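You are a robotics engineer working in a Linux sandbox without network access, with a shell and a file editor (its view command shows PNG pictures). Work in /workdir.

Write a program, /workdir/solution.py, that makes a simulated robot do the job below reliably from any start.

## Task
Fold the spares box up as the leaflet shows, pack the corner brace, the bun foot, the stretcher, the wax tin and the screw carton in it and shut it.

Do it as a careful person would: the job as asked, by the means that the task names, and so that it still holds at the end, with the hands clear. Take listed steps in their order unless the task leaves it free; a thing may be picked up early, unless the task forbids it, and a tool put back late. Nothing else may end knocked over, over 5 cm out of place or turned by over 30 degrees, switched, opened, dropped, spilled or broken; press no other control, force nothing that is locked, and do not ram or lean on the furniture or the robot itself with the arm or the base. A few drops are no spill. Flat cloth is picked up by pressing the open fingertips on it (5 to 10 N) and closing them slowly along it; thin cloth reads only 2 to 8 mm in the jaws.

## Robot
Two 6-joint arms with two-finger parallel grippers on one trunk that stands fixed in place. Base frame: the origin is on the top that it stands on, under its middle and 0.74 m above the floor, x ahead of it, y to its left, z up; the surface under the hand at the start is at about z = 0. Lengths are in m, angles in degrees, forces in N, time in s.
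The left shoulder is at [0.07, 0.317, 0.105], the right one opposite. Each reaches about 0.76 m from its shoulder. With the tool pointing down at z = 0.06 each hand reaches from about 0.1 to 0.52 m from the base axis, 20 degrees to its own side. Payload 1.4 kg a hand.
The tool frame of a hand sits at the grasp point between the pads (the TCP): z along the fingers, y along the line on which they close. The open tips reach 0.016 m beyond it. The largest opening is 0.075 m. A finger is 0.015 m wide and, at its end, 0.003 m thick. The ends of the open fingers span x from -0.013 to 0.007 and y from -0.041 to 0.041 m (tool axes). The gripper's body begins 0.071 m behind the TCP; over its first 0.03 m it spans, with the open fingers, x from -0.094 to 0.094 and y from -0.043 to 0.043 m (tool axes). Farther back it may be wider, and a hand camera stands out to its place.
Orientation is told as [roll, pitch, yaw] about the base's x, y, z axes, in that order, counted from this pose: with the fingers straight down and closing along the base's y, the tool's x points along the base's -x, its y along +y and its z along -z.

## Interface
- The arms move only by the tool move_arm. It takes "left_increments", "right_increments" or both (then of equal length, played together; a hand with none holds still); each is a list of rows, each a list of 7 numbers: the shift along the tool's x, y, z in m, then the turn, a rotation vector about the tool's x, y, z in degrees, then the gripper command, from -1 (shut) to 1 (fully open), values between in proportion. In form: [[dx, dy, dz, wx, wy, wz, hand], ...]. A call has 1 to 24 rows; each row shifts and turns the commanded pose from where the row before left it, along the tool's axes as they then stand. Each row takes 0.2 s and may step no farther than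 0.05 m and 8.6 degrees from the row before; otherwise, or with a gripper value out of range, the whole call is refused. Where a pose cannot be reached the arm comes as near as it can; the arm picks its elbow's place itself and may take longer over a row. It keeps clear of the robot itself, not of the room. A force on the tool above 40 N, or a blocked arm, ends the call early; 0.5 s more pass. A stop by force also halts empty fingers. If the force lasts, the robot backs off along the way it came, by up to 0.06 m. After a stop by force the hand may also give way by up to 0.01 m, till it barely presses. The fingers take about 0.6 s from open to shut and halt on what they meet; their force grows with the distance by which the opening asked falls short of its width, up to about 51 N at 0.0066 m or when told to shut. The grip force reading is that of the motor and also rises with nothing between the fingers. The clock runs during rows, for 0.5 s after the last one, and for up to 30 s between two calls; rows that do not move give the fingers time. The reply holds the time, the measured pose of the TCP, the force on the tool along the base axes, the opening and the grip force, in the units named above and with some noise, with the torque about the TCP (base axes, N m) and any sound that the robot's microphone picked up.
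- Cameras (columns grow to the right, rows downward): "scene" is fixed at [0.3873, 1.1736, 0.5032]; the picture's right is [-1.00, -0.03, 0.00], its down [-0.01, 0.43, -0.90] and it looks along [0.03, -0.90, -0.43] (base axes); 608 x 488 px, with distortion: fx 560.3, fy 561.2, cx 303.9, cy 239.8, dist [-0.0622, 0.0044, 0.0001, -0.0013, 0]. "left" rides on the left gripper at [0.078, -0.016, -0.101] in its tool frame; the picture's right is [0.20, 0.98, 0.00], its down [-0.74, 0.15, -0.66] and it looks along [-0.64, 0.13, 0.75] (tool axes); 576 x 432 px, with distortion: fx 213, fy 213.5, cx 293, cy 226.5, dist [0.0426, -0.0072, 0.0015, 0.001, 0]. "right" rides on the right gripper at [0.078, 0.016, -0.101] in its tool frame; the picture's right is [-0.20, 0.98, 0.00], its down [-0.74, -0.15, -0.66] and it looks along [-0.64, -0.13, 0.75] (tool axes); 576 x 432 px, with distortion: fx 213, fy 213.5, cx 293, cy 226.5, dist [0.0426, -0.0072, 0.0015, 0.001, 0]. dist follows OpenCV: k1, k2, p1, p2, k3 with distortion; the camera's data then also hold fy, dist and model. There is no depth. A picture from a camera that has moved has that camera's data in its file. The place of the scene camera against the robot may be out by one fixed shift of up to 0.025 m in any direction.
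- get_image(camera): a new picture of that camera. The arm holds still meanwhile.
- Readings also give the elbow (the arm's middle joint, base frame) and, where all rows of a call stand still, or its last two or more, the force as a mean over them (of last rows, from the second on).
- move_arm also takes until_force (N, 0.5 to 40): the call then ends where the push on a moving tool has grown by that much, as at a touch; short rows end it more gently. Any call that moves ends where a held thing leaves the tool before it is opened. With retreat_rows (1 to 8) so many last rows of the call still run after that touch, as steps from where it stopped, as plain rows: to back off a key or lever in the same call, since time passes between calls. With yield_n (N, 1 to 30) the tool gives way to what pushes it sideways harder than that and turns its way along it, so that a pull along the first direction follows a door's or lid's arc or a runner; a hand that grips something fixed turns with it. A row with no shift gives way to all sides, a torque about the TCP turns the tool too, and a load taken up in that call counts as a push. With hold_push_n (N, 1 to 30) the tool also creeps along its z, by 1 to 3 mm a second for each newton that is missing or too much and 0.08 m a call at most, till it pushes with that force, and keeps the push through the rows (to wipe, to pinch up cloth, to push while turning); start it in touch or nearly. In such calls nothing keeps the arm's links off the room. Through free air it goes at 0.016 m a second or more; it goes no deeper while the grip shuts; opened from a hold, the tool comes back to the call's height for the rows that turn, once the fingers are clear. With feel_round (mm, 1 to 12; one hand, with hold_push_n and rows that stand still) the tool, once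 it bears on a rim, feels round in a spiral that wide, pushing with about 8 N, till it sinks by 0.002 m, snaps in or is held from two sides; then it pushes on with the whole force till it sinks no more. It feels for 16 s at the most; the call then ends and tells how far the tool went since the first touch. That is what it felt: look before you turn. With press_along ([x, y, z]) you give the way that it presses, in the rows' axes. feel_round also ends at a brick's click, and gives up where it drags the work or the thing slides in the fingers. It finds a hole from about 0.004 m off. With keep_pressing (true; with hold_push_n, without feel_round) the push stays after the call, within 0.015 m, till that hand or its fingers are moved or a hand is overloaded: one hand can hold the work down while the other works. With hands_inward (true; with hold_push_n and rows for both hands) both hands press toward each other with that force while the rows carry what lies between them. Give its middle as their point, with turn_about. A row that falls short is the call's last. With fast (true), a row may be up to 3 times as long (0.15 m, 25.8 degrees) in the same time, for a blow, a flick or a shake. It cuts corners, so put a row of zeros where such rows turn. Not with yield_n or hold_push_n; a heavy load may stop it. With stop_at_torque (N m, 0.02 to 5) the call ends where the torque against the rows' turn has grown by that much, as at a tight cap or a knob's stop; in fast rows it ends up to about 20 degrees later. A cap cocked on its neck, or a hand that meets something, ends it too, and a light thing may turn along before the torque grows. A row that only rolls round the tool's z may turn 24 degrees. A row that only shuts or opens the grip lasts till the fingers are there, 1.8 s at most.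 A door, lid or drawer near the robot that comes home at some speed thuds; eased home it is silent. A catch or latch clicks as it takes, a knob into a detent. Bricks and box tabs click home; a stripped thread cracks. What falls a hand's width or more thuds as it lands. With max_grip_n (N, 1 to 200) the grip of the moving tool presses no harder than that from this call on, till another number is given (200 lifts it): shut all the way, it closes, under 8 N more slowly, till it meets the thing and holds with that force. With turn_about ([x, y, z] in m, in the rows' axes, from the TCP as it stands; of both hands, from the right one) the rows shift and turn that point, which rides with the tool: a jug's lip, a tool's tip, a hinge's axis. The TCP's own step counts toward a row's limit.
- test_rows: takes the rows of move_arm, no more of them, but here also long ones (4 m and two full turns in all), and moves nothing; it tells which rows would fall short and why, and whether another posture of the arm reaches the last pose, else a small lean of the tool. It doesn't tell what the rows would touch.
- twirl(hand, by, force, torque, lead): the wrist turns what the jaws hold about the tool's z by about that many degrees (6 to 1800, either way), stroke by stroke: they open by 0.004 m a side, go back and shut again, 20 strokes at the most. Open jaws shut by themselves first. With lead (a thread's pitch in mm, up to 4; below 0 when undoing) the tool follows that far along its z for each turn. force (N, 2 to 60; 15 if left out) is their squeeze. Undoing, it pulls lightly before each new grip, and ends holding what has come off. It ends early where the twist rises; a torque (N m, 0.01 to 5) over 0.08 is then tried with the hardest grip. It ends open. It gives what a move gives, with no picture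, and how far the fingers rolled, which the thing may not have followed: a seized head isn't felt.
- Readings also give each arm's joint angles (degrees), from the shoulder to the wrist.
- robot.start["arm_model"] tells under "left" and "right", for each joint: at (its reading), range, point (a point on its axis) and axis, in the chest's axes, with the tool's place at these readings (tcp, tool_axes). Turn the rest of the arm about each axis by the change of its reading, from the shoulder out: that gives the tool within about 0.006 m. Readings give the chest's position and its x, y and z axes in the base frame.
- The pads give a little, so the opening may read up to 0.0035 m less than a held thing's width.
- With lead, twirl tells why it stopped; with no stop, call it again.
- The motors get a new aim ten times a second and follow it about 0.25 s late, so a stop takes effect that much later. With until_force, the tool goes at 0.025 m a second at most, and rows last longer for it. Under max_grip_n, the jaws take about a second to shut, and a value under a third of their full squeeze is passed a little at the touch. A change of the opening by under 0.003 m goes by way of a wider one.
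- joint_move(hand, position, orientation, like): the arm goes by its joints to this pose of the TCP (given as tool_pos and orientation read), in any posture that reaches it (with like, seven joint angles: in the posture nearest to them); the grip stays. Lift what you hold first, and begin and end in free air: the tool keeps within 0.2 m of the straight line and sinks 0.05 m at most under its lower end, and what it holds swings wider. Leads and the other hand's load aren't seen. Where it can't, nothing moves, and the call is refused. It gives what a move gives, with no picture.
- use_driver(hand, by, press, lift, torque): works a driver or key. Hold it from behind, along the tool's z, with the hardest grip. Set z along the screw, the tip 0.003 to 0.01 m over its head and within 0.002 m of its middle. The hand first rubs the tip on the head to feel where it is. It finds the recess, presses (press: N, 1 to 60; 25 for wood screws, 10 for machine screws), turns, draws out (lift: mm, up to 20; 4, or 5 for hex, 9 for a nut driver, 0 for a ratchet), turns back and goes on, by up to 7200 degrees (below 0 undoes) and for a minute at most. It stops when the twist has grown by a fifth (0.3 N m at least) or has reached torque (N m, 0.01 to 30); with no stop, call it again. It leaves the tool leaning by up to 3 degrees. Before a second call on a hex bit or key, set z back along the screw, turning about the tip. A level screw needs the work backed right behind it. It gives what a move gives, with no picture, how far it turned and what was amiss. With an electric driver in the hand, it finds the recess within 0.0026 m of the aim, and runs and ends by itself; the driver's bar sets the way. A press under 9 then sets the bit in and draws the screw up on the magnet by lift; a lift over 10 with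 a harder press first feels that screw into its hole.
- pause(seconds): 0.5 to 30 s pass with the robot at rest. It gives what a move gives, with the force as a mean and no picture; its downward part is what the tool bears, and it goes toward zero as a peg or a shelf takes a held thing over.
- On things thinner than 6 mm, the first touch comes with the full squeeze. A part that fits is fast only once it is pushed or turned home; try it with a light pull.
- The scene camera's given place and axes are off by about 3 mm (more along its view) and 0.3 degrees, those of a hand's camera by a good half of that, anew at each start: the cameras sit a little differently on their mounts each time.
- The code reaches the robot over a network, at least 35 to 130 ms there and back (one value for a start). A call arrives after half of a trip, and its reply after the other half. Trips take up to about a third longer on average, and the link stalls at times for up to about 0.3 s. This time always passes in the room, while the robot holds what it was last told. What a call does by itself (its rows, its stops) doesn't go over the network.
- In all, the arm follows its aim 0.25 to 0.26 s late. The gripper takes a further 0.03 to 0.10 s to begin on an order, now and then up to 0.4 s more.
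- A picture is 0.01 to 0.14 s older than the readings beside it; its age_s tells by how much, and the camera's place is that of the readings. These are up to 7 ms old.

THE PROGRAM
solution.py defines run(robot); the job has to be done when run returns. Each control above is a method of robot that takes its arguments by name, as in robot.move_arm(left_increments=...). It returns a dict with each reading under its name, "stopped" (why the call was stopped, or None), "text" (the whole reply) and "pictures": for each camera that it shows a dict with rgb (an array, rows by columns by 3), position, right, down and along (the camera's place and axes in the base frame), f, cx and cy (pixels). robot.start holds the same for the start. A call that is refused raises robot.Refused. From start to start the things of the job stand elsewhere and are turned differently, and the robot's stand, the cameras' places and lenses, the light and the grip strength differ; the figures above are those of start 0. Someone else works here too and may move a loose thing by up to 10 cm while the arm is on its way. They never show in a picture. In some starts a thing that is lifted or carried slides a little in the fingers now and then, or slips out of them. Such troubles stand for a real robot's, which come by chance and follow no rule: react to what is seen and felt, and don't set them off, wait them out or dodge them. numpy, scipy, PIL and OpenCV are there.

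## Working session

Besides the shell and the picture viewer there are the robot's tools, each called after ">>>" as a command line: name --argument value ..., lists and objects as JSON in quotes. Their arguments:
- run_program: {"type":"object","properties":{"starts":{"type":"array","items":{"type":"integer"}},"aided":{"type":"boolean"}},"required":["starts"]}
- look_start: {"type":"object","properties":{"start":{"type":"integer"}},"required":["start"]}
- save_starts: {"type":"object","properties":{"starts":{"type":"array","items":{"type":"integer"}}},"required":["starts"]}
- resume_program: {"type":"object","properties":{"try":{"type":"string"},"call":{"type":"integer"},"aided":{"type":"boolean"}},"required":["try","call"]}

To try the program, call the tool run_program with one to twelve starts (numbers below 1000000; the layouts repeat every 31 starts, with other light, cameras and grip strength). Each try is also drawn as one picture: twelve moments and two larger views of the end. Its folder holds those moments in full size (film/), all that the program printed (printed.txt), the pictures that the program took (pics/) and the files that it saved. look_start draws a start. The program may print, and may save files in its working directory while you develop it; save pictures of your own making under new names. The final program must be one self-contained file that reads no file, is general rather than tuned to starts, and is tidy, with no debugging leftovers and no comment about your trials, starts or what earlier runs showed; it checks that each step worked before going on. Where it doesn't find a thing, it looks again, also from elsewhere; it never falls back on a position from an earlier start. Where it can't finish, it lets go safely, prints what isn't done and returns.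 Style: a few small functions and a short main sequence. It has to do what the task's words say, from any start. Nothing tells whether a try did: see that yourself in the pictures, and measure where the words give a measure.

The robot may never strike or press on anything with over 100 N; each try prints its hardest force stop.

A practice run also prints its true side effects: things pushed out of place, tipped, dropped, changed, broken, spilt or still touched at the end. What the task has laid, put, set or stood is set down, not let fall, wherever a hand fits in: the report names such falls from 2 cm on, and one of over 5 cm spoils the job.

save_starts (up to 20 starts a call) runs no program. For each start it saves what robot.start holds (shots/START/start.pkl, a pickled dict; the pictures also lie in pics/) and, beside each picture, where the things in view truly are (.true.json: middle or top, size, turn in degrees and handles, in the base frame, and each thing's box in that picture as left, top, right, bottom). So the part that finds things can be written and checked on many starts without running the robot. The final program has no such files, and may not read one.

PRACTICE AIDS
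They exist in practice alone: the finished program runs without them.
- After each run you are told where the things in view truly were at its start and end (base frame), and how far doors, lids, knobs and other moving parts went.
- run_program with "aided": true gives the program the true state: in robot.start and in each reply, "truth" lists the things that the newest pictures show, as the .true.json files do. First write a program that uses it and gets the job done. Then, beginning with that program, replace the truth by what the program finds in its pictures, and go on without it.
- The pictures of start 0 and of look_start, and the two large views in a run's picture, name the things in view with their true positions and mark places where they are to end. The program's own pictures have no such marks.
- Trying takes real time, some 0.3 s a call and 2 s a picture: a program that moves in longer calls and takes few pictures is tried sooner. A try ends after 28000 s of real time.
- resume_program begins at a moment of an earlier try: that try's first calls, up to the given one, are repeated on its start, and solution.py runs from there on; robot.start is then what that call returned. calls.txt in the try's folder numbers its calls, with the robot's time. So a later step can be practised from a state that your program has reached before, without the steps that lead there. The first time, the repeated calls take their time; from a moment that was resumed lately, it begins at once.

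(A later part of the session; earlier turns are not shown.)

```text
truly, at the end (base frame, m): spares box middle [0.326, 0.249, 0.002], turned 129.0 degrees; corner brace middle [0.483, 0.518, 0.016], turned -18.0 degrees; spares box inside top [0.324, 0.248, 0.003], turned 129.0 degrees; bun foot middle [0.589, 0.301, 0.014], turned -143.0 degrees; stretcher middle [0.613, 0.521, 0.011], turned -128.0 degrees; spares box lid middle [0.16, 0.113, 0.001], turned to 0.1 degrees (shut 90.0, open 0.0); spares box right front ear middle [0.343, 0.376, 0.035], turned to 64.8 degrees (shut 90.0, open 0.0); spares box wall top middle [0.421, 0.328, 0.039], turned to 6.5 degrees (shut 90.0, open 0.0); spares box front wall middle [0.405, 0.315, 0.019], turned to 42.8 degrees (shut 90.0, open 0.0); spares box inner wall middle [0.425, 0.331, 0.066], turned to 33.4 degrees (shut 90.0, open 0.0); spares box lid flap middle [0.083, 0.05, 0.002], turned to 0.2 degrees (shut 90.0, open 0.0); spares box back wall middle [0.241, 0.18, 0.002], turned to -0.1 degrees (shut 90.0, open 0.0); spares box right lid wing middle [0.083, 0.201, 0.002], turned to 0.3 degrees (shut 90.0, open 0.0); spares box left lid wing middle [0.232, 0.021, 0.002], turned to 0.4 degrees (shut 90.0, open 0.0); spares box right side middle [0.255, 0.335, 0.025], turned to 67.5 degrees (shut 90.0, open 0.0); spares box left front ear middle [0.446, 0.24, 0.036], turned to 77.8 degrees (shut 90.0, open 0.0)
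truly, parts that move: spares box right front ear turns from 90 (shut) to 0 (open) degrees: -0 at the start, -27.3 to 137.7 on the way, 64.8 at the end; spares box right side turns from 90 (shut) to 0 (open) degrees: 0 at the start, 0 to 148.1 on the way, 67.5 at the end; spares box front wall turns from 90 (shut) to 0 (open) degrees: -0 at the start, -0.4 to 104.4 on the way, 42.8 at the end; spares box wall top turns from 90 (shut) to 0 (open) degrees: -0 at the start, -1.9 to 21.3 on the way, 6.5 at the end; spares box inner wall turns from 90 (shut) to 0 (open) degrees: -0 at the start, -2.4 to 116.7 on the way, 33.4 at the end; spares box right back ear turns from 90 (shut) to 0 (open) degrees: 0 at the start, -27.6 to 168.6 on the way, 90 at the end; spares box back wall turns from 90 (shut) to 0 (open) degrees: -0 at the start, -4.3 to 8.4 on the way, -0.1 at the end; spares box left front ear turns from 90 (shut) to 0 (open) degrees: -0 at the start, -15.5 to 137.1 on the way, 77.8 at the end
|0@0 <wax tin 60 err[5. 3.] 0 s0.80 t0> |1@62 (0,0,180) LS=79/82.2 |2@97 pick CB:l s0 l0 w36 CARRY[187. 216.   4.]->[183. 213.   4.] |3@124 (35,22,0) Trying again: the left arm fell short (stopped in row 2 (left hand): the force on the tool passed its limit at 40 N (the readings are from after the stop)).
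(35,12,0) RS=85/85.4 |4@172 ((30,-245,100,25),25,(-90,10)) LFE=80/77.8 |5@188 ((30,-245,100,25),0,(90,0)) RFE=79/78.1 |6@199 ((50,-262,100,35),0,(-90,10)) LBE=84/86.2 |7@215 CARRY[199. 233.   2.]->[203. 227.   1.] ((30,-245,125,25),25,(90,12)) RBE=92/90.1 |8@243 (0,12,0) IW=48/49.7 |9@274 ((30,-245,100,25),) Trying again: the fingers aren't astride of the front wall.
((30,-245,125,25),) <box 309 err[-4.  1.] 0.8 s0.33> Trying again: the inner wall didn't roll in.
<box 328 err[ 6. -2.] -1.2 s0.41> ((30,-245,100,25),) <box 334 err[-3. -1.] 0.8 s0.26> Trying again: the inner wall didn't roll in.
<box 355 err[ 6. -3.] -1.5 s0.45> ((-10,-230,140,25),) <box 361 err[-3.  0.] -0.1 s0.26> FAILED lock the front wall the fingers aren't astride of the front wall

start 4: the program ran to its end; ended at 1403 s after 566 calls; force stops 1, the hardest at 40 N; side effects: none; picture: runs/086_start4/film.png
truly, at the start (base frame, m): spares box middle [0.314, 0.357, 0.002], turned 153.0 degrees; corner brace middle [0.484, 0.572, 0.016], turned 66.0 degrees; spares box inside top [0.313, 0.356, 0.003], turned 153.0 degrees; bun foot middle [0.573, 0.471, 0.014], turned -175.0 degrees; stretcher middle [0.698, 0.553, 0.011], turned 112.0 degrees; wax tin middle [0.337, -0.237, 0.011], turned 63.0 degrees; screw carton middle [0.294, -0.137, 0.013], turned -58.0 degrees; spares box right front ear middle [0.25, 0.513, 0.002], turned to -0.0 degrees (shut 90.0, open 0.0); spares box right side middle [0.2, 0.415, 0.002], turned to 0.0 degrees (shut 90.0, open 0.0); spares box front wall middle [0.363, 0.456, 0.002], turned to -0.0 degrees (shut 90.0, open 0.0); spares box right back ear middle [0.151, 0.317, 0.002], turned to 0.0 degrees (shut 90.0, open 0.0); spares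 box wall top middle [0.376, 0.481, 0.002], turned to -0.0 degrees (shut 90.0, open 0.0); tape measure middle [0.198, -0.071, 0.019], turned -49.0 degrees; spares box inner wall middle [0.389, 0.507, 0.002], turned to -0.0 degrees (shut 90.0, open 0.0); spares box back wall middle [0.265, 0.259, 0.002], turned to -0.0 degrees (shut 90.0, open 0.0); spares box right lid wing middle [0.112, 0.215, 0.002], turned to 0.0 degrees (shut 90.0, open 0.0)
truly, at the end (base frame, m): spares box middle [0.371, 0.318, 0.002], turned 146.0 degrees; spares box inside top [0.37, 0.316, 0.003], turned 146.0 degrees; spares box back wall middle [0.325, 0.248, 0.027], turned to 90.3 degrees (shut 90.0, open 0.0); spares box lid middle [0.369, 0.314, 0.049], turned to 92.3 degrees (shut 90.0, open 0.0); spares box left lid wing middle [0.451, 0.261, 0.029], turned to 87.9 degrees (shut 90.0, open 0.0); spares box left side middle [0.456, 0.261, 0.027], turned to 89.5 degrees (shut 90.0, open 0.0); spares box right back ear middle [0.266, 0.292, 0.027], turned to 90.0 degrees (shut 90.0, open 0.0); spares box wall top middle [0.417, 0.385, 0.053], turned to 85.4 degrees (shut 90.0, open 0.0); spares box lid flap middle [0.41, 0.376, 0.025], turned to 98.0 degrees (shut 90.0, open 0.0); spares box right side middle [0.287, 0.375, 0.027], turned to 89.5 degrees (shut 90.0, open 0.0); spares box inner wall middle [0.414, 0.382, 0.028], turned to 93.7 degrees (shut 90.0, open 0.0); spares box front wall middle [0.418, 0.388, 0.027], turned to 89.5 degrees (shut 90.0, open 0.0); leaflet middle [0.608, 0.131, 0.133], turned -142.0 degrees; tape measure middle [0.198, -0.071, 0.019], turned -49.0 degrees
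truly, parts that move: spares box right front ear turns from 90 (shut) to 0 (open) degrees: -0 at the start, -11.1 to 136.9 on the way, 89.6 at the end; spares box right side turns from 90 (shut) to 0 (open) degrees: 0 at the start, 0 to 140 on the way, 89.5 at the end; spares box front wall turns from 90 (shut) to 0 (open) degrees: -0 at the start, -0.5 to 92.1 on the way, 89.5 at the end; spares box right back ear turns from 90 (shut) to 0 (open) degrees: 0 at the start, -11.1 to 165.9 on the way, 90 at the end; spares box wall top turns from 90 (shut) to 0 (open) degrees: -0 at the start, -2.2 to 90.9 on the way, 85.4 at the end; spares box inner wall turns from 90 (shut) to 0 (open) degrees: -0 at the start, -0 to 126 on the way, 93.7 at the end; spares box back wall turns from 90 (shut) to 0 (open) degrees: -0 at the start, -3.6 to 90.5 on the way, 90.3 at the end; spares box right lid wing turns from 90 (shut) to 0 (open) degrees: 0 at the start, 0 to 163 on the way, 92.5 at the end
|0@0 |1@63 (-35,0,180) LS=80/83.0 |2@98 CARRY[209. 215.   7.]->[206. 212.   7.] |3@107 (35,22,0) RS=78/80.9 |4@141 ((30,-245,125,25),25,(-90,0)) LFE=81/78.8 |5@157 ((30,-245,125,25),0,(90,0)) RFE=80/77.8 |6@168 CARRY[204. 192.   3.]->[207. 191.   2.] ((50,-262,100,35),0,(-90,0)) LBE=92/90.0 |7@194 ((30,-245,125,25),25,(90,12)) RBE=94/90.3 |8@213 (-35,0,0) Trying again: the left arm fell short (stopped in row 2 (left hand): the force on the tool passed its limit at 40 N (the readings are from after the stop)).
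(0,12,0) IW=51/53.9 |9@266 ((30,-245,125,25),) !286 ['heard: click, click']
FW=90/89.4 |10@294 <stretcher 296 err[13. -9.] 5 s0.43 t0> <stretcher 298 err[1. 3.] -5 s0.50 t0> pick STR:l s0 l-44 w18 pick STR:l s0 l0 w19 |11@329 pick CB:l s0 l12 w36 |12@346 pick SC:r s0 l0 w40 pick SC:l s0 l0 w40 |13@385 pick BF:l s0 l0 w51 |14@402 pick WT:r s0 l0 w50 <wax tin 421 err[-3. -5.] 0 s0.36 t0> |15@421 CARRY[185. 440.   3.]->[186. 435.   2.] |16@433 (15,0,180) LW=61/62.0 |17@462 (15,22,0) RW=92/93.3 |18@496 (-35,22,180) FLA=96/98.2 |19@531 <box 533 err[-1.  6.] -2.8 s0.56> CARRY[207. 212.   7.]->[210. 219.   7.] |20@541 (90,25) LID=92/92.3 DONE 566 1402.9 cpu87

start 6: the program ran to its end; ended at 772 s after 337 calls; force stops 0; side effects: spares roll is still touched; spares inner is still touched; spares lid is still touched; spares right front ear is still touched; picture: runs/086_start6/film.png
truly, at the start (base frame, m): spares box middle [0.28, 0.348, 0.002], turned 151.0 degrees; corner brace middle [0.375, 0.608, 0.016], turned -49.0 degrees; spares box inside top [0.279, 0.346, 0.003], turned 151.0 degrees; bun foot middle [0.585, 0.419, 0.014], turned -146.0 degrees; stretcher middle [0.566, 0.662, 0.011], turned -163.0 degrees; wax tin middle [0.316, -0.171, 0.011], turned -132.0 degrees; screw carton middle [0.223, -0.184, 0.013], turned -130.0 degrees; spares box right front ear middle [0.221, 0.505, 0.002], turned to -0.0 degrees (shut 90.0, open 0.0); spares box right side middle [0.168, 0.409, 0.002], turned to 0.0 degrees (shut 90.0, open 0.0); spares box front wall middle [0.332, 0.444, 0.002], turned to -0.0 degrees (shut 90.0, open 0.0); spares box wall top middle [0.346, 0.469, 0.002], turned to -0.0 degrees (shut 90.0, open 0.0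); tape measure middle [0.198, -0.071, 0.019], turned -49.0 degrees; spares box inner wall middle [0.36, 0.494, 0.002], turned to -0.0 degrees (shut 90.0, open 0.0); spares box right back ear middle [0.116, 0.313, 0.002], turned to 0.0 degrees (shut 90.0, open 0.0); spares box back wall middle [0.227, 0.252, 0.002], turned to -0.0 degrees (shut 90.0, open 0.0); leaflet middle [0.522, 0.025, 0.133], turned -131.0 degrees
truly, at the end (base frame, m): spares box middle [0.323, 0.247, 0.005], turned 137.0 degrees; corner brace middle [0.375, 0.608, 0.016], turned -49.0 degrees; spares box inside top [0.322, 0.246, 0.006], turned 137.0 degrees; bun foot middle [0.585, 0.419, 0.014], turned -146.0 degrees; stretcher middle [0.566, 0.662, 0.011], turned -163.0 degrees; wax tin middle [0.316, -0.171, 0.011], turned -132.0 degrees; screw carton middle [0.223, -0.184, 0.013], turned -130.0 degrees; spares box right front ear middle [0.315, 0.364, 0.044], turned to 89.6 degrees (shut 90.0, open 0.0); spares box lid middle [0.177, 0.091, 0.001], turned to -0.0 degrees (shut 90.0, open 0.0); spares box wall top middle [0.38, 0.307, 0.063], turned to 1.7 degrees (shut 90.0, open 0.0); spares box front wall middle [0.381, 0.308, 0.034], turned to 88.9 degrees (shut 90.0, open 0.0); spares box inner wall middle [0.374, 0.301, 0.09], turned to 15.8 degrees (shut 90.0, open 0.0); spares box lid flap middle [0.108, 0.018, 0.002], turned to 0.2 degrees (shut 90.0, open 0.0); spares box left lid wing middle [0.26, 0.009, 0.002], turned to 0.5 degrees (shut 90.0, open 0.0); spares box right side middle [0.241, 0.324, 0.028], turned to 63.9 degrees (shut 90.0, open 0.0); tape measure middle [0.198, -0.073, 0.019], turned -48.0 degrees
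truly, parts that move: spares box right front ear turns from 90 (shut) to 0 (open) degrees: -0 at the start, -9 to 136.4 on the way, 89.6 at the end; spares box right side turns from 90 (shut) to 0 (open) degrees: 0 at the start, 0 to 138.9 on the way, 63.9 at the end; spares box front wall turns from 90 (shut) to 0 (open) degrees: -0 at the start, -0.4 to 106.7 on the way, 88.9 at the end; spares box wall top turns from 90 (shut) to 0 (open) degrees: -0 at the start, -4.2 to 26.5 on the way, 1.7 at the end; spares box inner wall turns from 90 (shut) to 0 (open) degrees: -0 at the start, -1.6 to 115.5 on the way, 15.8 at the end; spares box right back ear turns from 90 (shut) to 0 (open) degrees: 0 at the start, -9 to 167.9 on the way, 90 at the end; spares box back wall turns from 90 (shut) to 0 (open) degrees: -0 at the start, -3.2 to 7.8 on the way, -0.1 at the end; spares box left front ear turns from 90 (shut) to 0 (open) degrees: -0 at the start, -21.3 to 138.5 on the way, 78.6 at the end
|0@0 <screw carton 61 err[-0. -1.] -0 s0.54 t0> <stretcher 61 err[-3. -0.] 1 s0.53 t0> |1@63 (-15,0,180) LS=82/83.7 |2@99 CARRY[205. 213.   5.]->[202. 207.   5.] |3@108 (35,22,0) <box 142 err[ 0. 27.] 0.1 s0.36> RS=77/79.9 |4@142 ((30,-245,125,25),25,(-90,0)) LFE=80/78.6 |5@157 ((30,-245,125,25),0,(90,0)) RFE=80/77.3 |6@168 ((50,-262,100,35),0,(-90,0)) LBE=94/90.2 |7@184 ((30,-245,125,25),25,(90,0)) RBE=92/90.1 |8@203 (-15,12,0) IW=44/49.0 |9@239 ((30,-245,125,25),) Trying again: the fingers aren't astride of the front wall.
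((30,-245,100,25),) <box 274 err[ 1. -0.] -0.1 s0.31> Trying again: the inner wall didn't roll in.
<box 294 err[8. 0.] -1.6 s0.48> ((-10,-230,140,25),) <box 300 err[ 1. -2.] 0.5 s0.21> Trying again: the inner wall didn't roll in.
((30,-245,125,25),) <box 327 err[ 0. -1.] -0.2 s0.29> FAILED lock the front wall the inner wall didn't roll in

start 9: the program ran to its end; ended at 1316 s after 547 calls; force stops 0; side effects: spares lid is still touched; picture: runs/086_start9/film.png
truly, at the start (base frame, m): spares box middle [0.298, 0.292, 0.002], turned 148.0 degrees; corner brace middle [0.446, 0.502, 0.016], turned 102.0 degrees; spares box inside top [0.297, 0.29, 0.003], turned 148.0 degrees; bun foot middle [0.375, 0.575, 0.014], turned -26.0 degrees; stretcher middle [0.582, 0.545, 0.011], turned -96.0 degrees; wax tin middle [0.248, -0.187, 0.011], turned 151.0 degrees; screw carton middle [0.334, -0.248, 0.013], turned 13.0 degrees; spares box right front ear middle [0.247, 0.452, 0.002], turned to -0.0 degrees (shut 90.0, open 0.0); spares box right side middle [0.189, 0.358, 0.002], turned to 0.0 degrees (shut 90.0, open 0.0); tape measure middle [0.163, -0.106, 0.019], turned -49.0 degrees; spares box wall top middle [0.371, 0.41, 0.002], turned to -0.0 degrees (shut 90.0, open 0.0); spares box inner wall middle [0.385, 0.434, 0.002], turned to -0.0 degrees (shut 90.0, open 0.0); spares box front wall middle [0.355, 0.385, 0.002], turned to -0.0 degrees (shut 90.0, open 0.0); spares box right back ear middle [0.132, 0.265, 0.002], turned to 0.0 degrees (shut 90.0, open 0.0); spares box left lid wing middle [0.283, 0.045, 0.002], turned to 0.0 degrees (shut 90.0, open 0.0); spares box lid flap middle [0.132, 0.024, 0.002], turned to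 0.0 degrees (shut 90.0, open 0.0)
truly, at the end (base frame, m): spares box middle [0.36, 0.314, 0.002], turned 145.0 degrees; corner brace middle [0.417, 0.323, 0.019], turned -37.0 degrees; stretcher middle [0.321, 0.265, 0.014], turned 145.0 degrees; wax tin middle [0.342, 0.295, 0.014], turned -139.0 degrees; screw carton middle [0.403, 0.265, 0.016], turned -124.0 degrees; spares box lid middle [0.355, 0.306, 0.08], turned to 69.5 degrees (shut 90.0, open 0.0); spares box left lid wing middle [0.441, 0.258, 0.062], turned to 87.2 degrees (shut 90.0, open 0.0); spares box right front ear middle [0.348, 0.422, 0.027], turned to 89.6 degrees (shut 90.0, open 0.0); spares box right lid wing middle [0.281, 0.371, 0.062], turned to 88.8 degrees (shut 90.0, open 0.0); spares box lid flap middle [0.401, 0.371, 0.086], turned to 96.4 degrees (shut 90.0, open 0.0); spares box right side middle [0.277, 0.373, 0.027], turned to 89.5 degrees (shut 90.0, open 0.0); spares box left side middle [0.444, 0.255, 0.027], turned to 88.8 degrees (shut 90.0, open 0.0); spares box wall top middle [0.407, 0.38, 0.053], turned to 82.0 degrees (shut 90.0, open 0.0); spares box left back ear middle [0.374, 0.206, 0.028], turned to 90.2 degrees (shut 90.0, open 0.0); spares box inner wall middle [0.405, 0.377, 0.028], turned to 97.1 degrees (shut 90.0, open 0.0); spares box back wall middle [0.312, 0.245, 0.027], turned to 90.4 degrees (shut 90.0, open 0.0)
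truly, parts that move: spares box right front ear turns from 90 (shut) to 0 (open) degrees: -0 at the start, -20.6 to 136.6 on the way, 89.6 at the end; spares box right side turns from 90 (shut) to 0 (open) degrees: 0 at the start, 0 to 143.7 on the way, 89.5 at the end; spares box wall top turns from 90 (shut) to 0 (open) degrees: -0 at the start, -1.3 to 88 on the way, 82 at the end; spares box inner wall turns from 90 (shut) to 0 (open) degrees: -0 at the start, -0 to 126.2 on the way, 97.1 at the end; spares box front wall turns from 90 (shut) to 0 (open) degrees: -0 at the start, -0.5 to 90.6 on the way, 89.5 at the end; spares box right back ear turns from 90 (shut) to 0 (open) degrees: 0 at the start, -20.5 to 167.3 on the way, 90.6 at the end; spares box left lid wing turns from 90 (shut) to 0 (open) degrees: 0 at the start, 0 to 115.1 on the way, 87.2 at the end; spares box lid flap turns from 90 (shut) to 0 (open) degrees: 0 at the start, 0 to 168 on the way, 96.4 at the end
|0@0 |1@66 (-15,0,180) LS=70/75.0 Trying again: the left side stands at only 75 degrees.
(35,-10,180) LS=78/80.9 |2@115 pick CB:l s0 l0 w36 CARRY[207. 212.   7.]->[204. 206.   8.] |3@140 (35,22,0) RS=82/83.0 |4@170 ((30,-245,125,25),25,(-90,0)) LFE=80/78.7 |5@186 ((30,-245,125,25),0,(90,0)) RFE=82/77.5 |6@197 ((50,-262,100,35),0,(-90,10)) LBE=90/88.0 |7@213 ((30,-245,125,25),25,(90,0)) RBE=93/90.7 |8@232 (0,12,0) IW=44/49.0 |9@264 ((30,-245,125,25),) !287 ['heard: click, click']
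FW=89/89.4 |10@292 <stretcher 295 err[-7.  6.] 3 s0.44 t0> <stretcher 297 err[0. 0.] 0 s0.00 t0> pick STR:l s0 l-12 w18 |11@310 pick CB:l s0 l12 w37 |12@327 <screw carton 333 err[30. 24.] 8 s0.12 t0> Trying again: the screw carton isn't gripped right.
<screw carton 348 err[-2.  0.] -0 s0.48 t0> pick SC:r s0 l-24 w44 pick SC:l s0 l0 w40 |13@381 pick BF:l s0 l0 w51 |14@398 <wax tin 401 err[ 3. -1.] 0 s0.54 t0> pick WT:r s0 l0 w50 <wax tin 418 err[-7.  1.] 0 s0.89 t0> |15@418 <box 422 err[0. 5.] -2.5 s0.54> CARRY[185. 440.   3.]->[187. 439.   2.] |16@430 (35,0,180) LW=61/64.0 |17@455 (15,22,0) RW=88/89.0 |18@487 (-35,22,180) FLA=94/96.4 |19@518 <box 520 err[1. 8.] -2.2 s0.57> CARRY[207. 212.   7.]->[209. 217.   8.] |20@528 (90,50) FAILED shut the lid the right arm fell short (stopped in row 20 (right hand): the arm was blocked)

start 10: the program ran to its end; ended at 1481 s after 607 calls; force stops 0; side effects: spares flap is still touched; picture: runs/086_start10/film.png
truly, at the start (base frame, m): spares box middle [0.351, 0.329, 0.002], turned 135.0 degrees; corner brace middle [0.518, 0.509, 0.016], turned -48.0 degrees; spares box inside top [0.35, 0.327, 0.003], turned 135.0 degrees; bun foot middle [0.657, 0.336, 0.014], turned -90.0 degrees; stretcher middle [0.655, 0.557, 0.011], turned -37.0 degrees; wax tin middle [0.165, -0.201, 0.011], turned -172.0 degrees; screw carton middle [0.275, -0.129, 0.013], turned -108.0 degrees; spares box right side middle [0.26, 0.418, 0.002], turned to 0.0 degrees (shut 90.0, open 0.0); spares box right front ear middle [0.338, 0.496, 0.002], turned to -0.0 degrees (shut 90.0, open 0.0); spares box right back ear middle [0.184, 0.34, 0.002], turned to 0.0 degrees (shut 90.0, open 0.0); tape measure middle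 [0.198, -0.071, 0.019], turned -49.0 degrees; spares box right lid wing middle [0.115, 0.256, 0.002], turned to 0.0 degrees (shut 90.0, open 0.0); spares box front wall middle [0.428, 0.407, 0.002], turned to -0.0 degrees (shut 90.0, open 0.0); spares box wall top middle [0.448, 0.427, 0.002], turned to -0.0 degrees (shut 90.0, open 0.0); spares box back wall middle [0.274, 0.25, 0.002], turned to -0.0 degrees (shut 90.0, open 0.0); spares box inner wall middle [0.468, 0.448, 0.002], turned to -0.0 degrees (shut 90.0, open 0.0)
truly, at the end (base frame, m): spares box middle [0.378, 0.316, 0.002], turned 143.0 degrees; corner brace middle [0.439, 0.319, 0.019], turned -38.0 degrees; spares box inside top [0.377, 0.314, 0.003], turned 143.0 degrees; bun foot middle [0.347, 0.373, 0.017], turned 47.0 degrees; stretcher middle [0.341, 0.266, 0.014], turned -43.0 degrees; wax tin middle [0.355, 0.304, 0.014], turned 124.0 degrees; screw carton middle [0.41, 0.268, 0.016], turned -128.0 degrees; spares box lid middle [0.292, 0.201, 0.111], turned to 35.3 degrees (shut 90.0, open 0.0); spares box left lid wing middle [0.386, 0.151, 0.119], turned to 64.6 degrees (shut 90.0, open 0.0); spares box left back ear middle [0.388, 0.207, 0.028], turned to 89.5 degrees (shut 90.0, open 0.0); spares box lid flap middle [0.292, 0.202, 0.191], turned to 95.0 degrees (shut 90.0, open 0.0); spares box back wall middle [0.316, 0.233, 0.018], turned to 40.0 degrees (shut 90.0, open 0.0); spares box left side middle [0.459, 0.254, 0.027], turned to 88.7 degrees (shut 90.0, open 0.0); spares box right lid wing middle [0.226, 0.273, 0.119], turned to 92.2 degrees (shut 90.0, open 0.0); spares box right back ear middle [0.271, 0.295, 0.027], turned to 90.1 degrees (shut 90.0, open 0.0); spares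 box wall top middle [0.426, 0.38, 0.053], turned to 80.5 degrees (shut 90.0, open 0.0)
truly, parts that move: spares box right side turns from 90 (shut) to 0 (open) degrees: 0 at the start, 0 to 141.3 on the way, 89.5 at the end; spares box right front ear turns from 90 (shut) to 0 (open) degrees: -0 at the start, -13.9 to 136.3 on the way, 89.6 at the end; spares box right back ear turns from 90 (shut) to 0 (open) degrees: 0 at the start, -13.9 to 165.9 on the way, 90.1 at the end; spares box right lid wing turns from 90 (shut) to 0 (open) degrees: 0 at the start, 0 to 161.6 on the way, 92.2 at the end; spares box front wall turns from 90 (shut) to 0 (open) degrees: -0 at the start, -0.3 to 91.4 on the way, 89.5 at the end; spares box wall top turns from 90 (shut) to 0 (open) degrees: -0 at the start, -2.1 to 89.3 on the way, 80.5 at the end; spares box back wall turns from 90 (shut) to 0 (open) degrees: -0 at the start, -3.4 to 90.5 on the way, 40 at the end; spares box inner wall turns from 90 (shut) to 0 (open) degrees: -0 at the start, -0 to 126.4 on the way, 98.5 at the end
|0@0 |1@64 (35,0,180) LS=81/83.3 |2@96 CARRY[196. 210.   3.]->[193. 204.   2.] |3@105 (35,22,0) <box 136 err[0. 2.] -2.2 s0.35> RS=72/75.1 Trying again: the right side stands at only 75 degrees.
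(15,22,0) RS=74/76.8 Trying again: the right side stands at only 77 degrees.
(0,22,0) RS=81/82.7 |4@170 CARRY[199. 201.  -1.]->[206. 199.  -1.] ((30,-245,125,25),25,(-90,10)) LFE=76/77.9 |5@195 ((30,-245,125,25),0,(90,0)) RFE=80/77.4 |6@206 ((50,-262,100,35),0,(-90,0)) <box 213 err[ 3. -3.] -2.8 s0.56> LBE=92/89.4 |7@222 ((30,-245,125,25),25,(90,12)) RBE=92/89.8 |8@241 (15,12,0) IW=44/49.2 |9@272 ((30,-245,125,25),) !295 ['heard: click, click']
FW=90/89.4 |10@300 <stretcher 302 err[2. 4.] -1 s0.44 t0> <stretcher 304 err[1. 6.] 3 s0.54 t0> pick STR:l s0 l24 w18 pick STR:l s0 l0 w19 |11@335 pick CB:l s0 l12 w36 |12@352 pick SC:r s0 l-12 w42 Trying again: it slipped from the fingers.
<screw carton 375 err[ 60. -52.] -18 s0.04 t0> Trying again: the screw carton isn't gripped right.
<screw carton 388 err[ 17. -40.] -70 s0.10 t0> pick SC:r s0 l-12 w42 |13@405 pick BF:l s0 l0 w51 |14@425 <wax tin 428 err[ 3. -4.] 0 s0.50 t0> <wax tin 430 err[ 7. -5.] 0 s0.49 t0> pick WT:r s0 l0 w50 pick WT:l s0 l0 w50 |15@462 CARRY[181. 442.   2.]->[185. 435.   0.] |16@472 (35,0,180) LW=61/64.5 |17@503 (15,22,0) RW=91/92.3 |18@533 (-35,22,180) FLA=94/96.1 |19@564 CARRY[207. 212.   7.]->[210. 212.   7.] |20@574 CARRY[208. 234.   7.]->[209. 230.   6.] (-90,50) <box 607 err[7. 2.] 0.0 s0.57> LID=112/35.3 FAILED shut the lid the lid stands at only 35 degrees

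start 13: the program ran to its end; ended at 981 s after 405 calls; force stops 1, the hardest at 40 N; side effects: none; picture: runs/086_start13/film.png
truly, at the start (base frame, m): spares box middle [0.358, 0.333, 0.002], turned 104.0 degrees; corner brace middle [0.701, 0.613, 0.016], turned -2.0 degrees; spares box inside top [0.356, 0.333, 0.003], turned 104.0 degrees; bun foot middle [0.611, 0.445, 0.014], turned 37.0 degrees; stretcher middle [0.586, 0.533, 0.011], turned -140.0 degrees; wax tin middle [0.384, -0.135, 0.011], turned -42.0 degrees; screw carton middle [0.151, -0.167, 0.013], turned 23.0 degrees; spares box right back ear middle [0.221, 0.43, 0.002], turned to 0.0 degrees (shut 90.0, open 0.0); spares box right side middle [0.327, 0.456, 0.002], turned to 0.0 degrees (shut 90.0, open 0.0); tape measure middle [0.198, -0.071, 0.019], turned -49.0 degrees; spares box right lid wing middle [0.118, 0.393, 0.002], turned to 0.0 degrees (shut 90.0, open 0.0); spares box right front ear middle [0.434, 0.483, 0.002], turned to -0.0 degrees (shut 90.0, open 0.0); spares box back wall middle [0.251, 0.306, 0.002], turned to -0.0 degrees (shut 90.0, open 0.0); spares box lid middle [0.15, 0.281, 0.002], turned to 0.0 degrees (shut 90.0, open 0.0); spares box front wall middle [0.464, 0.36, 0.002], turned to -0.0 degrees (shut 90.0, open 0.0); spares box lid flap middle [0.053, 0.257, 0.002], turned to 0.0 degrees (shut 90.0, open 0.0)
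truly, at the end (base frame, m): spares box middle [0.366, 0.289, 0.002], turned 134.0 degrees; corner brace middle [0.425, 0.281, 0.019], turned -47.0 degrees; spares box inside top [0.365, 0.288, 0.003], turned 134.0 degrees; bun foot middle [0.611, 0.445, 0.014], turned 37.0 degrees; stretcher middle [0.327, 0.242, 0.014], turned 134.0 degrees; wax tin middle [0.384, -0.135, 0.011], turned -42.0 degrees; screw carton middle [0.151, -0.167, 0.013], turned 23.0 degrees; tape measure middle [0.198, -0.071, 0.019], turned -49.0 degrees; spares box lid flap middle [0.14, 0.072, 0.002], turned to 0.2 degrees (shut 90.0, open 0.0); spares box left lid wing middle [0.291, 0.054, 0.002], turned to 0.4 degrees (shut 90.0, open 0.0); spares box lid middle [0.212, 0.141, 0.002], turned to 0.1 degrees (shut 90.0, open 0.0); spares box right side middle [0.296, 0.363, 0.027], turned to 89.1 degrees (shut 90.0, open 0.0); spares box right front ear middle [0.374, 0.398, 0.027], turned to 89.6 degrees (shut 90.0, open 0.0); spares box right lid wing middle [0.129, 0.223, 0.002], turned to 0.2 degrees (shut 90.0, open 0.0); spares box right back ear middle [0.258, 0.287, 0.028], turned to 90.7 degrees (shut 90.0, open 0.0); spares box back wall middle [0.287, 0.213, 0.002], turned to -0.2 degrees (shut 90.0, open 0.0)
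truly, parts that move: spares box right back ear turns from 90 (shut) to 0 (open) degrees: 0 at the start, -21.7 to 168.5 on the way, 90.7 at the end; spares box right side turns from 90 (shut) to 0 (open) degrees: 0 at the start, 0 to 144.1 on the way, 89.1 at the end; spares box right lid wing turns from 90 (shut) to 0 (open) degrees: 0 at the start, 0 to 0.2 on the way, 0.2 at the end; spares box right front ear turns from 90 (shut) to 0 (open) degrees: -0 at the start, -21.7 to 136.6 on the way, 89.6 at the end; spares box back wall turns from 90 (shut) to 0 (open) degrees: -0 at the start, -4 to 6.5 on the way, -0.2 at the end; spares box lid turns from 90 (shut) to 0 (open) degrees: 0 at the start, -0.2 to 3 on the way, 0.1 at the end; spares box front wall turns from 90 (shut) to 0 (open) degrees: -0 at the start, -0.7 to 90.6 on the way, 89.5 at the end; spares box lid flap turns from 90 (shut) to 0 (open) degrees: 0 at the start, 0 to 0.2 on the way, 0.2 at the end
|0@0 |1@63 (35,-10,180) LS=72/75.3 Trying again: the left side stands at only 75 degrees.
(15,-10,180) LS=79/81.7 |2@110 CARRY[205. 222.   6.]->[202. 220.   6.] |3@119 (35,22,0) RS=82/83.2 |4@153 ((30,-245,125,25),25,(-90,10)) LFE=81/77.9 |5@169 ((30,-245,125,25),0,(90,0)) RFE=80/77.6 |6@180 ((50,-262,100,35),0,(-90,10)) !190 ['left: row 3 (row 3: the arm would meet the other arm; short by 0.004 m and 3.0 degrees)']
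Trying again: the left arm fell short (out of reach).
((50,-262,100,35),0,(-90,0)) LBE=92/89.6 |7@214 ((30,-245,125,25),25,(90,0)) RBE=92/90.8 |8@233 (0,12,0) IW=48/51.6 |9@271 ((30,-245,100,25),) !294 ['heard: click, click']
FW=90/89.4 |10@299 pick STR:l s0 l0 w19 <stretcher 317 err[5. 2.] -0 s0.78 t0> |11@317 pick CB:l s0 l24 w36 pick CB:l s0 l0 w36 |12@352 !360 ["right: row 9 (row 9: the arm would meet the robot's body; short by 0.006 m and 0.0 degrees)"]
Trying again: the right arm fell short (out of reach).
!375 ["right: row 9 (row 9: the arm would meet the robot's body; short by 0.006 m and 0.0 degrees)"]
Trying again: the right arm fell short (out of reach).
!390 ["right: row 8 (row 8: the arm would meet the robot's body; short by 0.003 m and 0.0 degrees)"]
Trying again: the right arm fell short (out of reach).
!405 ["right: row 8 (row 8: the arm would meet the robot's body; short by 0.004 m and 0.0 degrees)"]
FAILED pack the screw carton the right arm fell short (out of reach)

start 14: the program ran to its end; ended at 1647 s after 672 calls; force stops 1, the hardest at 40 N; side effects: none; picture: runs/086_start14/film.png
truly, at the start (base frame, m): spares box middle [0.28, 0.282, 0.002], turned 147.0 degrees; corner brace middle [0.629, 0.548, 0.016], turned 54.0 degrees; spares box inside top [0.279, 0.281, 0.003], turned 147.0 degrees; bun foot middle [0.563, 0.352, 0.014], turned 56.0 degrees; stretcher middle [0.38, 0.543, 0.011], turned 132.0 degrees; wax tin middle [0.404, -0.233, 0.011], turned -46.0 degrees; screw carton middle [0.179, -0.224, 0.013], turned 120.0 degrees; spares box right front ear middle [0.234, 0.444, 0.002], turned to -0.0 degrees (shut 90.0, open 0.0); spares box right side middle [0.174, 0.352, 0.002], turned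 to 0.0 degrees (shut 90.0, open 0.0); tape measure middle [0.128, -0.141, 0.019], turned -49.0 degrees; spares box inner wall middle [0.371, 0.422, 0.002], turned to -0.0 degrees (shut 90.0, open 0.0); spares box wall top middle [0.356, 0.399, 0.002], turned to -0.0 degrees (shut 90.0, open 0.0); spares box front wall middle [0.34, 0.374, 0.002], turned to -0.0 degrees (shut 90.0, open 0.0); spares box right back ear middle [0.114, 0.26, 0.002], turned to 0.0 degrees (shut 90.0, open 0.0); spares box left lid wing middle [0.259, 0.036, 0.002], turned to 0.0 degrees (shut 90.0, open 0.0); spares box lid flap middle [0.109, 0.019, 0.002], turned to 0.0 degrees (shut 90.0, open 0.0)
truly, at the end (base frame, m): spares box inside top [0.361, 0.316, 0.003], turned 145.0 degrees; spares box back wall middle [0.313, 0.249, 0.027], turned to 90.3 degrees (shut 90.0, open 0.0); spares box lid middle [0.359, 0.313, 0.049], turned to 92.1 degrees (shut 90.0, open 0.0); spares box left lid wing middle [0.44, 0.259, 0.029], turned to 87.9 degrees (shut 90.0, open 0.0); spares box left side middle [0.445, 0.258, 0.027], turned to 89.5 degrees (shut 90.0, open 0.0); spares box wall top middle [0.409, 0.383, 0.053], turned to 83.9 degrees (shut 90.0, open 0.0); spares box right lid wing middle [0.283, 0.37, 0.029], turned to 96.1 degrees (shut 90.0, open 0.0); spares box lid flap middle [0.403, 0.375, 0.025], turned to 96.6 degrees (shut 90.0, open 0.0); spares box inner wall middle [0.406, 0.38, 0.028], turned to 95.2 degrees (shut 90.0, open 0.0); spares box right side middle [0.279, 0.376, 0.027], turned to 89.5 degrees (shut 90.0, open 0.0); spares box front wall middle [0.411, 0.386, 0.027], turned to 89.5 degrees (shut 90.0, open 0.0); leaflet middle [0.5, 0.056, 0.133], turned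 -130.0 degrees; tape measure middle [0.128, -0.141, 0.019], turned -49.0 degrees
truly, parts that move: spares box right front ear turns from 90 (shut) to 0 (open) degrees: -0 at the start, -28 to 136.9 on the way, 89.6 at the end; spares box right side turns from 90 (shut) to 0 (open) degrees: 0 at the start, 0 to 147 on the way, 89.5 at the end; spares box inner wall turns from 90 (shut) to 0 (open) degrees: -0 at the start, -0 to 126 on the way, 95.2 at the end; spares box wall top turns from 90 (shut) to 0 (open) degrees: -0 at the start, -3.1 to 90 on the way, 83.9 at the end; spares box front wall turns from 90 (shut) to 0 (open) degrees: -0 at the start, -1.3 to 90.7 on the way, 89.5 at the end; spares box right back ear turns from 90 (shut) to 0 (open) degrees: 0 at the start, -27.9 to 167.6 on the way, 90.4 at the end; spares box left lid wing turns from 90 (shut) to 0 (open) degrees: 0 at the start, 0 to 118.2 on the way, 87.9 at the end; spares box lid flap turns from 90 (shut) to 0 (open) degrees: 0 at the start, 0 to 168.1 on the way, 96.6 at the end
|0@0 <screw carton 62 err[ 0. -7.] -26 s0.55 t0> <stretcher 62 err[ 1. -1.] 0 s0.53 t0> |1@64 (35,-10,180) LS=82/85.2 |2@101 pick STR:l s0 l0 w19 <stretcher 118 err[8. 1.] -4 s0.54 t0> pick BF:l s0 l0 w51 CARRY[207. 212.   7.]->[203. 206.   7.] |3@143 (35,22,0) !167 ["left: row 1 (row 1: the arm can't take that pose from this posture; short by 0.0 m and 3.0 degrees)"]
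Trying again: the left arm fell short (out of reach).
(15,22,0) <box 199 err[-0.  4.] -2.3 s0.56> RS=102/85.6 |4@199 ((30,-245,125,25),25,(-90,0)) LFE=80/78.0 |5@215 ((30,-245,125,25),0,(90,0)) RFE=84/77.8 |6@226 ((50,-262,100,35),0,(-90,0)) LBE=93/89.9 |7@242 ((30,-245,125,25),0,(90,0)) RBE=94/90.7 |8@261 CARRY[222. 172.   7.]->[226. 174.   7.] (0,12,0) IW=45/49.9 |9@305 ((30,-245,125,25),) !328 ['heard: click, click']
FW=90/89.4 |10@333 <stretcher 335 err[ 9. -5.] 3 s0.60 t0> pick STR:l s0 l0 w19 |11@350 <corner brace 355 err[6. 1.] 1 s0.91 t0> pick CB:l s0 l-12 w36 pick CB:l s0 l0 w36 |12@384 pick SC:r s0 l0 w40 pick SC:l s0 l0 w40 |13@422 pick BF:l s0 l0 w51 |14@439 <wax tin 444 err[7. 1.] 0 s0.89 t0> pick WT:r s0 l12 w51 |15@458 CARRY[185. 440.   3.]->[188. 430.   1.] |16@470 (35,0,180) LW=60/66.0 |17@499 (35,22,0) RW=-4/0.2 Trying again: the right wing stands at only 0 degrees.
(15,22,0) Trying again: the left arm fell short (stopped in row 1 (left hand): the force on the tool passed its limit at 40 N (the readings are from after the stop)).
(0,22,0) RW=92/96.3 |18@603 (-35,12,180) FLA=93/96.7 |19@637 <box 639 err[-1.  7.] -1.7 s0.54> CARRY[207. 212.   7.]->[209. 218.   7.] |20@647 (90,50) LID=92/92.1 DONE 672 1647.3 cpu93

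start 22: the program ran to its end; ended at 1373 s after 565 calls; force stops 0; side effects: spares lid is still touched; picture: runs/086_start22/film.png
truly, at the start (base frame, m): spares box middle [0.351, 0.346, 0.002], turned 121.0 degrees; corner brace middle [0.398, 0.599, 0.016], turned 156.0 degrees; spares box inside top [0.35, 0.345, 0.003], turned 121.0 degrees; bun foot middle [0.609, 0.471, 0.014], turned -88.0 degrees; stretcher middle [0.645, 0.667, 0.011], turned -4.0 degrees; wax tin middle [0.333, -0.102, 0.011], turned -61.0 degrees; screw carton middle [0.106, -0.125, 0.013], turned 75.0 degrees; spares box right side middle [0.285, 0.454, 0.002], turned to 0.0 degrees (shut 90.0, open 0.0); spares box right front ear middle [0.379, 0.511, 0.002], turned to -0.0 degrees (shut 90.0, open 0.0); spares box right back ear middle [0.192, 0.397, 0.002], turned to 0.0 degrees (shut 90.0, open 0.0); tape measure middle [0.198, -0.071, 0.019], turned -49.0 degrees; spares box right lid wing middle [0.105, 0.332, 0.002], turned to 0.0 degrees (shut 90.0, open 0.0); spares box front wall middle [0.445, 0.403, 0.002], turned to -0.0 degrees (shut 90.0, open 0.0); spares box back wall middle [0.257, 0.288, 0.002], turned to -0.0 degrees (shut 90.0, open 0.0); spares box wall top middle [0.469, 0.418, 0.002], turned to -0.0 degrees (shut 90.0, open 0.0); spares box inner wall middle [0.494, 0.433, 0.002], turned to -0.0 degrees (shut 90.0, open 0.0)
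truly, at the end (base frame, m): spares box middle [0.37, 0.313, 0.002], turned 145.0 degrees; corner brace middle [0.43, 0.317, 0.019], turned -36.0 degrees; stretcher middle [0.336, 0.262, 0.014], turned -37.0 degrees; wax tin middle [0.353, 0.298, 0.014], turned -37.0 degrees; screw carton middle [0.413, 0.266, 0.016], turned 54.0 degrees; spares box lid middle [0.364, 0.305, 0.08], turned to 69.3 degrees (shut 90.0, open 0.0); spares box left lid wing middle [0.45, 0.257, 0.063], turned to 87.1 degrees (shut 90.0, open 0.0); spares box right front ear middle [0.356, 0.421, 0.027], turned to 89.6 degrees (shut 90.0, open 0.0); spares box right lid wing middle [0.291, 0.368, 0.063], turned to 93.0 degrees (shut 90.0, open 0.0); spares box lid flap middle [0.409, 0.37, 0.087], turned to 95.8 degrees (shut 90.0, open 0.0); spares box left side middle [0.453, 0.255, 0.027], turned to 88.8 degrees (shut 90.0, open 0.0); spares box right side middle [0.286, 0.371, 0.027], turned to 89.3 degrees (shut 90.0, open 0.0); spares box wall top middle [0.416, 0.379, 0.053], turned to 80.0 degrees (shut 90.0, open 0.0); spares box left back ear middle [0.384, 0.205, 0.028], turned to 90.1 degrees (shut 90.0, open 0.0); spares box inner wall middle [0.414, 0.376, 0.029], turned to 99.1 degrees (shut 90.0, open 0.0); spares box back wall middle [0.321, 0.244, 0.027], turned to 90.4 degrees (shut 90.0, open 0.0)
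truly, parts that move: spares box right side turns from 90 (shut) to 0 (open) degrees: 0 at the start, 0 to 136.3 on the way, 89.3 at the end; spares box right front ear turns from 90 (shut) to 0 (open) degrees: -0 at the start, -3.5 to 135.9 on the way, 89.6 at the end; spares box right back ear turns from 90 (shut) to 0 (open) degrees: 0 at the start, -3.5 to 166.5 on the way, 90.2 at the end; spares box right lid wing turns from 90 (shut) to 0 (open) degrees: 0 at the start, 0 to 161.9 on the way, 93 at the end; spares box front wall turns from 90 (shut) to 0 (open) degrees: -0 at the start, -0.6 to 90.9 on the way, 89.5 at the end; spares box back wall turns from 90 (shut) to 0 (open) degrees: -0 at the start, -3.8 to 90.5 on the way, 90.4 at the end; spares box wall top turns from 90 (shut) to 0 (open) degrees: -0 at the start, -1.8 to 86.4 on the way, 80 at the end; spares box inner wall turns from 90 (shut) to 0 (open) degrees: -0 at the start, -0.2 to 126.1 on the way, 99.1 at the end
|0@0 <screw carton 61 err[3. 4.] -2 s0.82 t0> |1@63 (15,12,180) <box 95 err[-0.  3.] -2.3 s0.50> LS=83/83.6 |2@95 CARRY[208. 218.   7.]->[203. 215.   6.] |3@104 (35,22,0) RS=76/78.3 |4@138 ((30,-245,125,25),25,(-90,10)) LFE=80/78.5 |5@154 ((30,-245,125,25),0,(90,0)) RFE=80/77.1 |6@165 CARRY[202. 195.   3.]->[206. 200.   3.] ((50,-262,100,35),0,(-90,0)) LBE=92/89.9 |7@191 ((30,-245,125,25),25,(90,12)) RBE=93/90.4 |8@210 (-35,0,0) IW=48/48.0 |9@242 ((30,-245,125,25),) !265 ['heard: click, click']
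FW=90/89.5 |10@270 <stretcher 272 err[2. 4.] -1 s0.47 t0> <stretcher 274 err[6. 0.] -1 s0.58 t0> pick STR:l s0 l24 w18 <stretcher 290 err[-8. -0.] -0 s0.78 t0> pick STR:l s0 l0 w19 <stretcher 305 err[-6. -1.] -2 s0.83 t0> |11@305 pick CB:l s0 l0 w36 |12@324 <screw carton 328 err[2. 5.] -1 s0.91 t0> <screw carton 330 err[1. 5.] -1 s0.91 t0> pick SC:r s0 l0 w40 pick SC:l s0 l0 w40 |13@362 pick BF:l s0 l0 w51 |14@379 <wax tin 382 err[-5. -1.] 0 s0.54 t0> pick WT:r s0 l0 w50 <wax tin 399 err[2. 7.] 0 s0.89 t0> |15@399 CARRY[183. 437.   3.]->[187. 434.   2.] |16@410 (15,0,180) LW=61/63.6 |17@435 (35,22,0) RW=50/0.2 Trying again: the right wing stands at only 0 degrees.
(15,22,0) RW=92/93.2 |18@502 (-35,22,180) FLA=93/95.8 |19@536 <box 538 err[-1.  6.] -2.9 s0.56> CARRY[207. 212.   7.]->[212. 219.   7.] |20@546 (90,25) FAILED shut the lid the right arm fell short (stopped in row 20 (right hand): the arm was blocked)

start 24: the program ran to its end; ended at 791 s after 338 calls; force stops 0; side effects: spares front is still touched; spares roll is still touched; spares inner is still touched; spares lid is still touched; picture: runs/086_start24/film.png
truly, at the start (base frame, m): spares box middle [0.325, 0.311, 0.002], turned 119.0 degrees; corner brace middle [0.514, 0.538, 0.016], turned 73.0 degrees; spares box inside top [0.324, 0.311, 0.003], turned 119.0 degrees; bun foot middle [0.619, 0.445, 0.014], turned 87.0 degrees; stretcher middle [0.74, 0.476, 0.011], turned -43.0 degrees; wax tin middle [0.236, -0.263, 0.011], turned -138.0 degrees; screw carton middle [0.301, -0.127, 0.013], turned -149.0 degrees; spares box right side middle [0.264, 0.423, 0.002], turned to 0.0 degrees (shut 90.0, open 0.0); spares box right front ear middle [0.36, 0.476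, 0.002], turned to -0.0 degrees (shut 90.0, open 0.0); tape measure middle [0.198, -0.071, 0.019], turned -49.0 degrees; spares box right back ear middle [0.168, 0.37, 0.002], turned to 0.0 degrees (shut 90.0, open 0.0); spares box right lid wing middle [0.078, 0.308, 0.002], turned to 0.0 degrees (shut 90.0, open 0.0); spares box front wall middle [0.421, 0.365, 0.002], turned to -0.0 degrees (shut 90.0, open 0.0); spares box wall top middle [0.446, 0.379, 0.002], turned to -0.0 degrees (shut 90.0, open 0.0); spares box inner wall middle [0.471, 0.392, 0.002], turned to -0.0 degrees (shut 90.0, open 0.0); spares box back wall middle [0.229, 0.258, 0.002], turned to -0.0 degrees (shut 90.0, open 0.0)
truly, at the end (base frame, m): spares box middle [0.338, 0.219, 0.002], turned 131.0 degrees; corner brace middle [0.514, 0.538, 0.016], turned 73.0 degrees; spares box inside top [0.337, 0.218, 0.003], turned 131.0 degrees; bun foot middle [0.619, 0.445, 0.014], turned 87.0 degrees; stretcher middle [0.74, 0.476, 0.011], turned -43.0 degrees; wax tin middle [0.236, -0.263, 0.011], turned -138.0 degrees; screw carton middle [0.301, -0.127, 0.013], turned -149.0 degrees; spares box lid middle [0.177, 0.078, 0.001], turned to 0.1 degrees (shut 90.0, open 0.0); spares box wall top middle [0.412, 0.283, 0.054], turned to 9.6 degrees (shut 90.0, open 0.0); spares box right front ear middle [0.347, 0.336, 0.035], turned to 83.8 degrees (shut 90.0, open 0.0); spares box front wall middle [0.407, 0.278, 0.026], turned to 75.3 degrees (shut 90.0, open 0.0); spares box inner wall middle [0.414, 0.285, 0.083], turned to -1.4 degrees (shut 90.0, open 0.0); spares box back wall middle [0.256, 0.147, 0.002], turned to -0.1 degrees (shut 90.0, open 0.0); spares box lid flap middle [0.102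, 0.012, 0.002], turned to 0.3 degrees (shut 90.0, open 0.0); spares box right lid wing middle [0.098, 0.164, 0.002], turned to 0.3 degrees (shut 90.0, open 0.0); spares box right side middle [0.266, 0.302, 0.026], turned to 70.4 degrees (shut 90.0, open 0.0)
truly, parts that move: spares box right side turns from 90 (shut) to 0 (open) degrees: 0 at the start, 0 to 142.3 on the way, 70.4 at the end; spares box right front ear turns from 90 (shut) to 0 (open) degrees: -0 at the start, -16.3 to 136.7 on the way, 83.8 at the end; spares box right back ear turns from 90 (shut) to 0 (open) degrees: 0 at the start, -16.3 to 165.3 on the way, 90.1 at the end; spares box right lid wing turns from 90 (shut) to 0 (open) degrees: 0 at the start, 0 to 0.4 on the way, 0.3 at the end; spares box front wall turns from 90 (shut) to 0 (open) degrees: -0 at the start, -0.4 to 100.7 on the way, 75.3 at the end; spares box wall top turns from 90 (shut) to 0 (open) degrees: -0 at the start, -1.9 to 22.6 on the way, 9.6 at the end; spares box inner wall turns from 90 (shut) to 0 (open) degrees: -0 at the start, -4.6 to 116.2 on the way, -1.4 at the end; spares box back wall turns from 90 (shut) to 0 (open) degrees: -0 at the start, -2.6 to 8.7 on the way, -0.1 at the end
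|0@0 <screw carton 62 err[ 1. -9.] -1 s0.37 t0> |1@64 (0,12,180) <box 96 err[ -1. -15.] -1.1 s0.43> LS=83/83.6 |2@96 CARRY[203. 217.   7.]->[204. 211.   6.] |3@105 (35,22,0) RS=80/82.0 |4@137 ((30,-245,125,25),25,(-90,10)) LFE=80/77.7 |5@153 ((30,-245,125,25),0,(90,0)) RFE=80/77.5 |6@164 ((50,-262,100,35),0,(-90,10)) LBE=89/86.2 |7@180 ((30,-245,100,25),25,(90,12)) RBE=92/90.3 |8@199 (-15,12,0) IW=46/48.7 |9@231 ((30,-245,100,25),) Trying again: the fingers aren't astride of the front wall.
<box 259 err[ 2. 21.] -0.1 s0.29> ((30,-245,125,25),) <box 265 err[-2. -0.] 0.5 s0.31> Trying again: the fingers aren't astride of the front wall.
((50,-262,100,35),) <box 294 err[-4.  2.] 1.4 s0.26> Trying again: the fingers aren't astride of the front wall.
<box 317 err[14. 12.] -2.7 s0.30> ((-10,-230,140,25),) <box 323 err[-3.  2.] 1.9 s0.27> FAILED lock the front wall the fingers aren't astride of the front wall

start 30: the program ran to its end; ended at 395 s after 227 calls; force stops 0; side effects: none; picture: runs/086_start30/film.png
truly, at the start (base frame, m): spares box middle [0.276, 0.364, 0.002], turned 102.0 degrees; corner brace middle [0.552, 0.332, 0.016], turned -142.0 degrees; spares box inside top [0.274, 0.364, 0.003], turned 102.0 degrees; bun foot middle [0.515, 0.511, 0.014], turned -27.0 degrees; stretcher middle [0.741, 0.518, 0.011], turned -17.0 degrees; wax tin middle [0.396, -0.152, 0.011], turned 177.0 degrees; screw carton middle [0.275, -0.23, 0.013], turned 127.0 degrees; spares box right back ear middle [0.143, 0.466, 0.002], turned to 0.0 degrees (shut 90.0, open 0.0); spares box right side middle [0.25, 0.489, 0.002], turned to 0.0 degrees (shut 90.0, open 0.0); spares box right lid wing middle [0.039, 0.434, 0.002], turned to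 0.0 degrees (shut 90.0, open 0.0); tape measure middle [0.198, -0.071, 0.019], turned -49.0 degrees; spares box right front ear middle [0.357, 0.511, 0.002], turned to -0.0 degrees (shut 90.0, open 0.0); spares box back wall middle [0.169, 0.342, 0.002], turned to -0.0 degrees (shut 90.0, open 0.0); spares box lid middle [0.066, 0.32, 0.002], turned to 0.0 degrees (shut 90.0, open 0.0); spares box front wall middle [0.384, 0.387, 0.002], turned to -0.0 degrees (shut 90.0, open 0.0); spares box wall top middle [0.412, 0.393, 0.002], turned to -0.0 degrees (shut 90.0, open 0.0)
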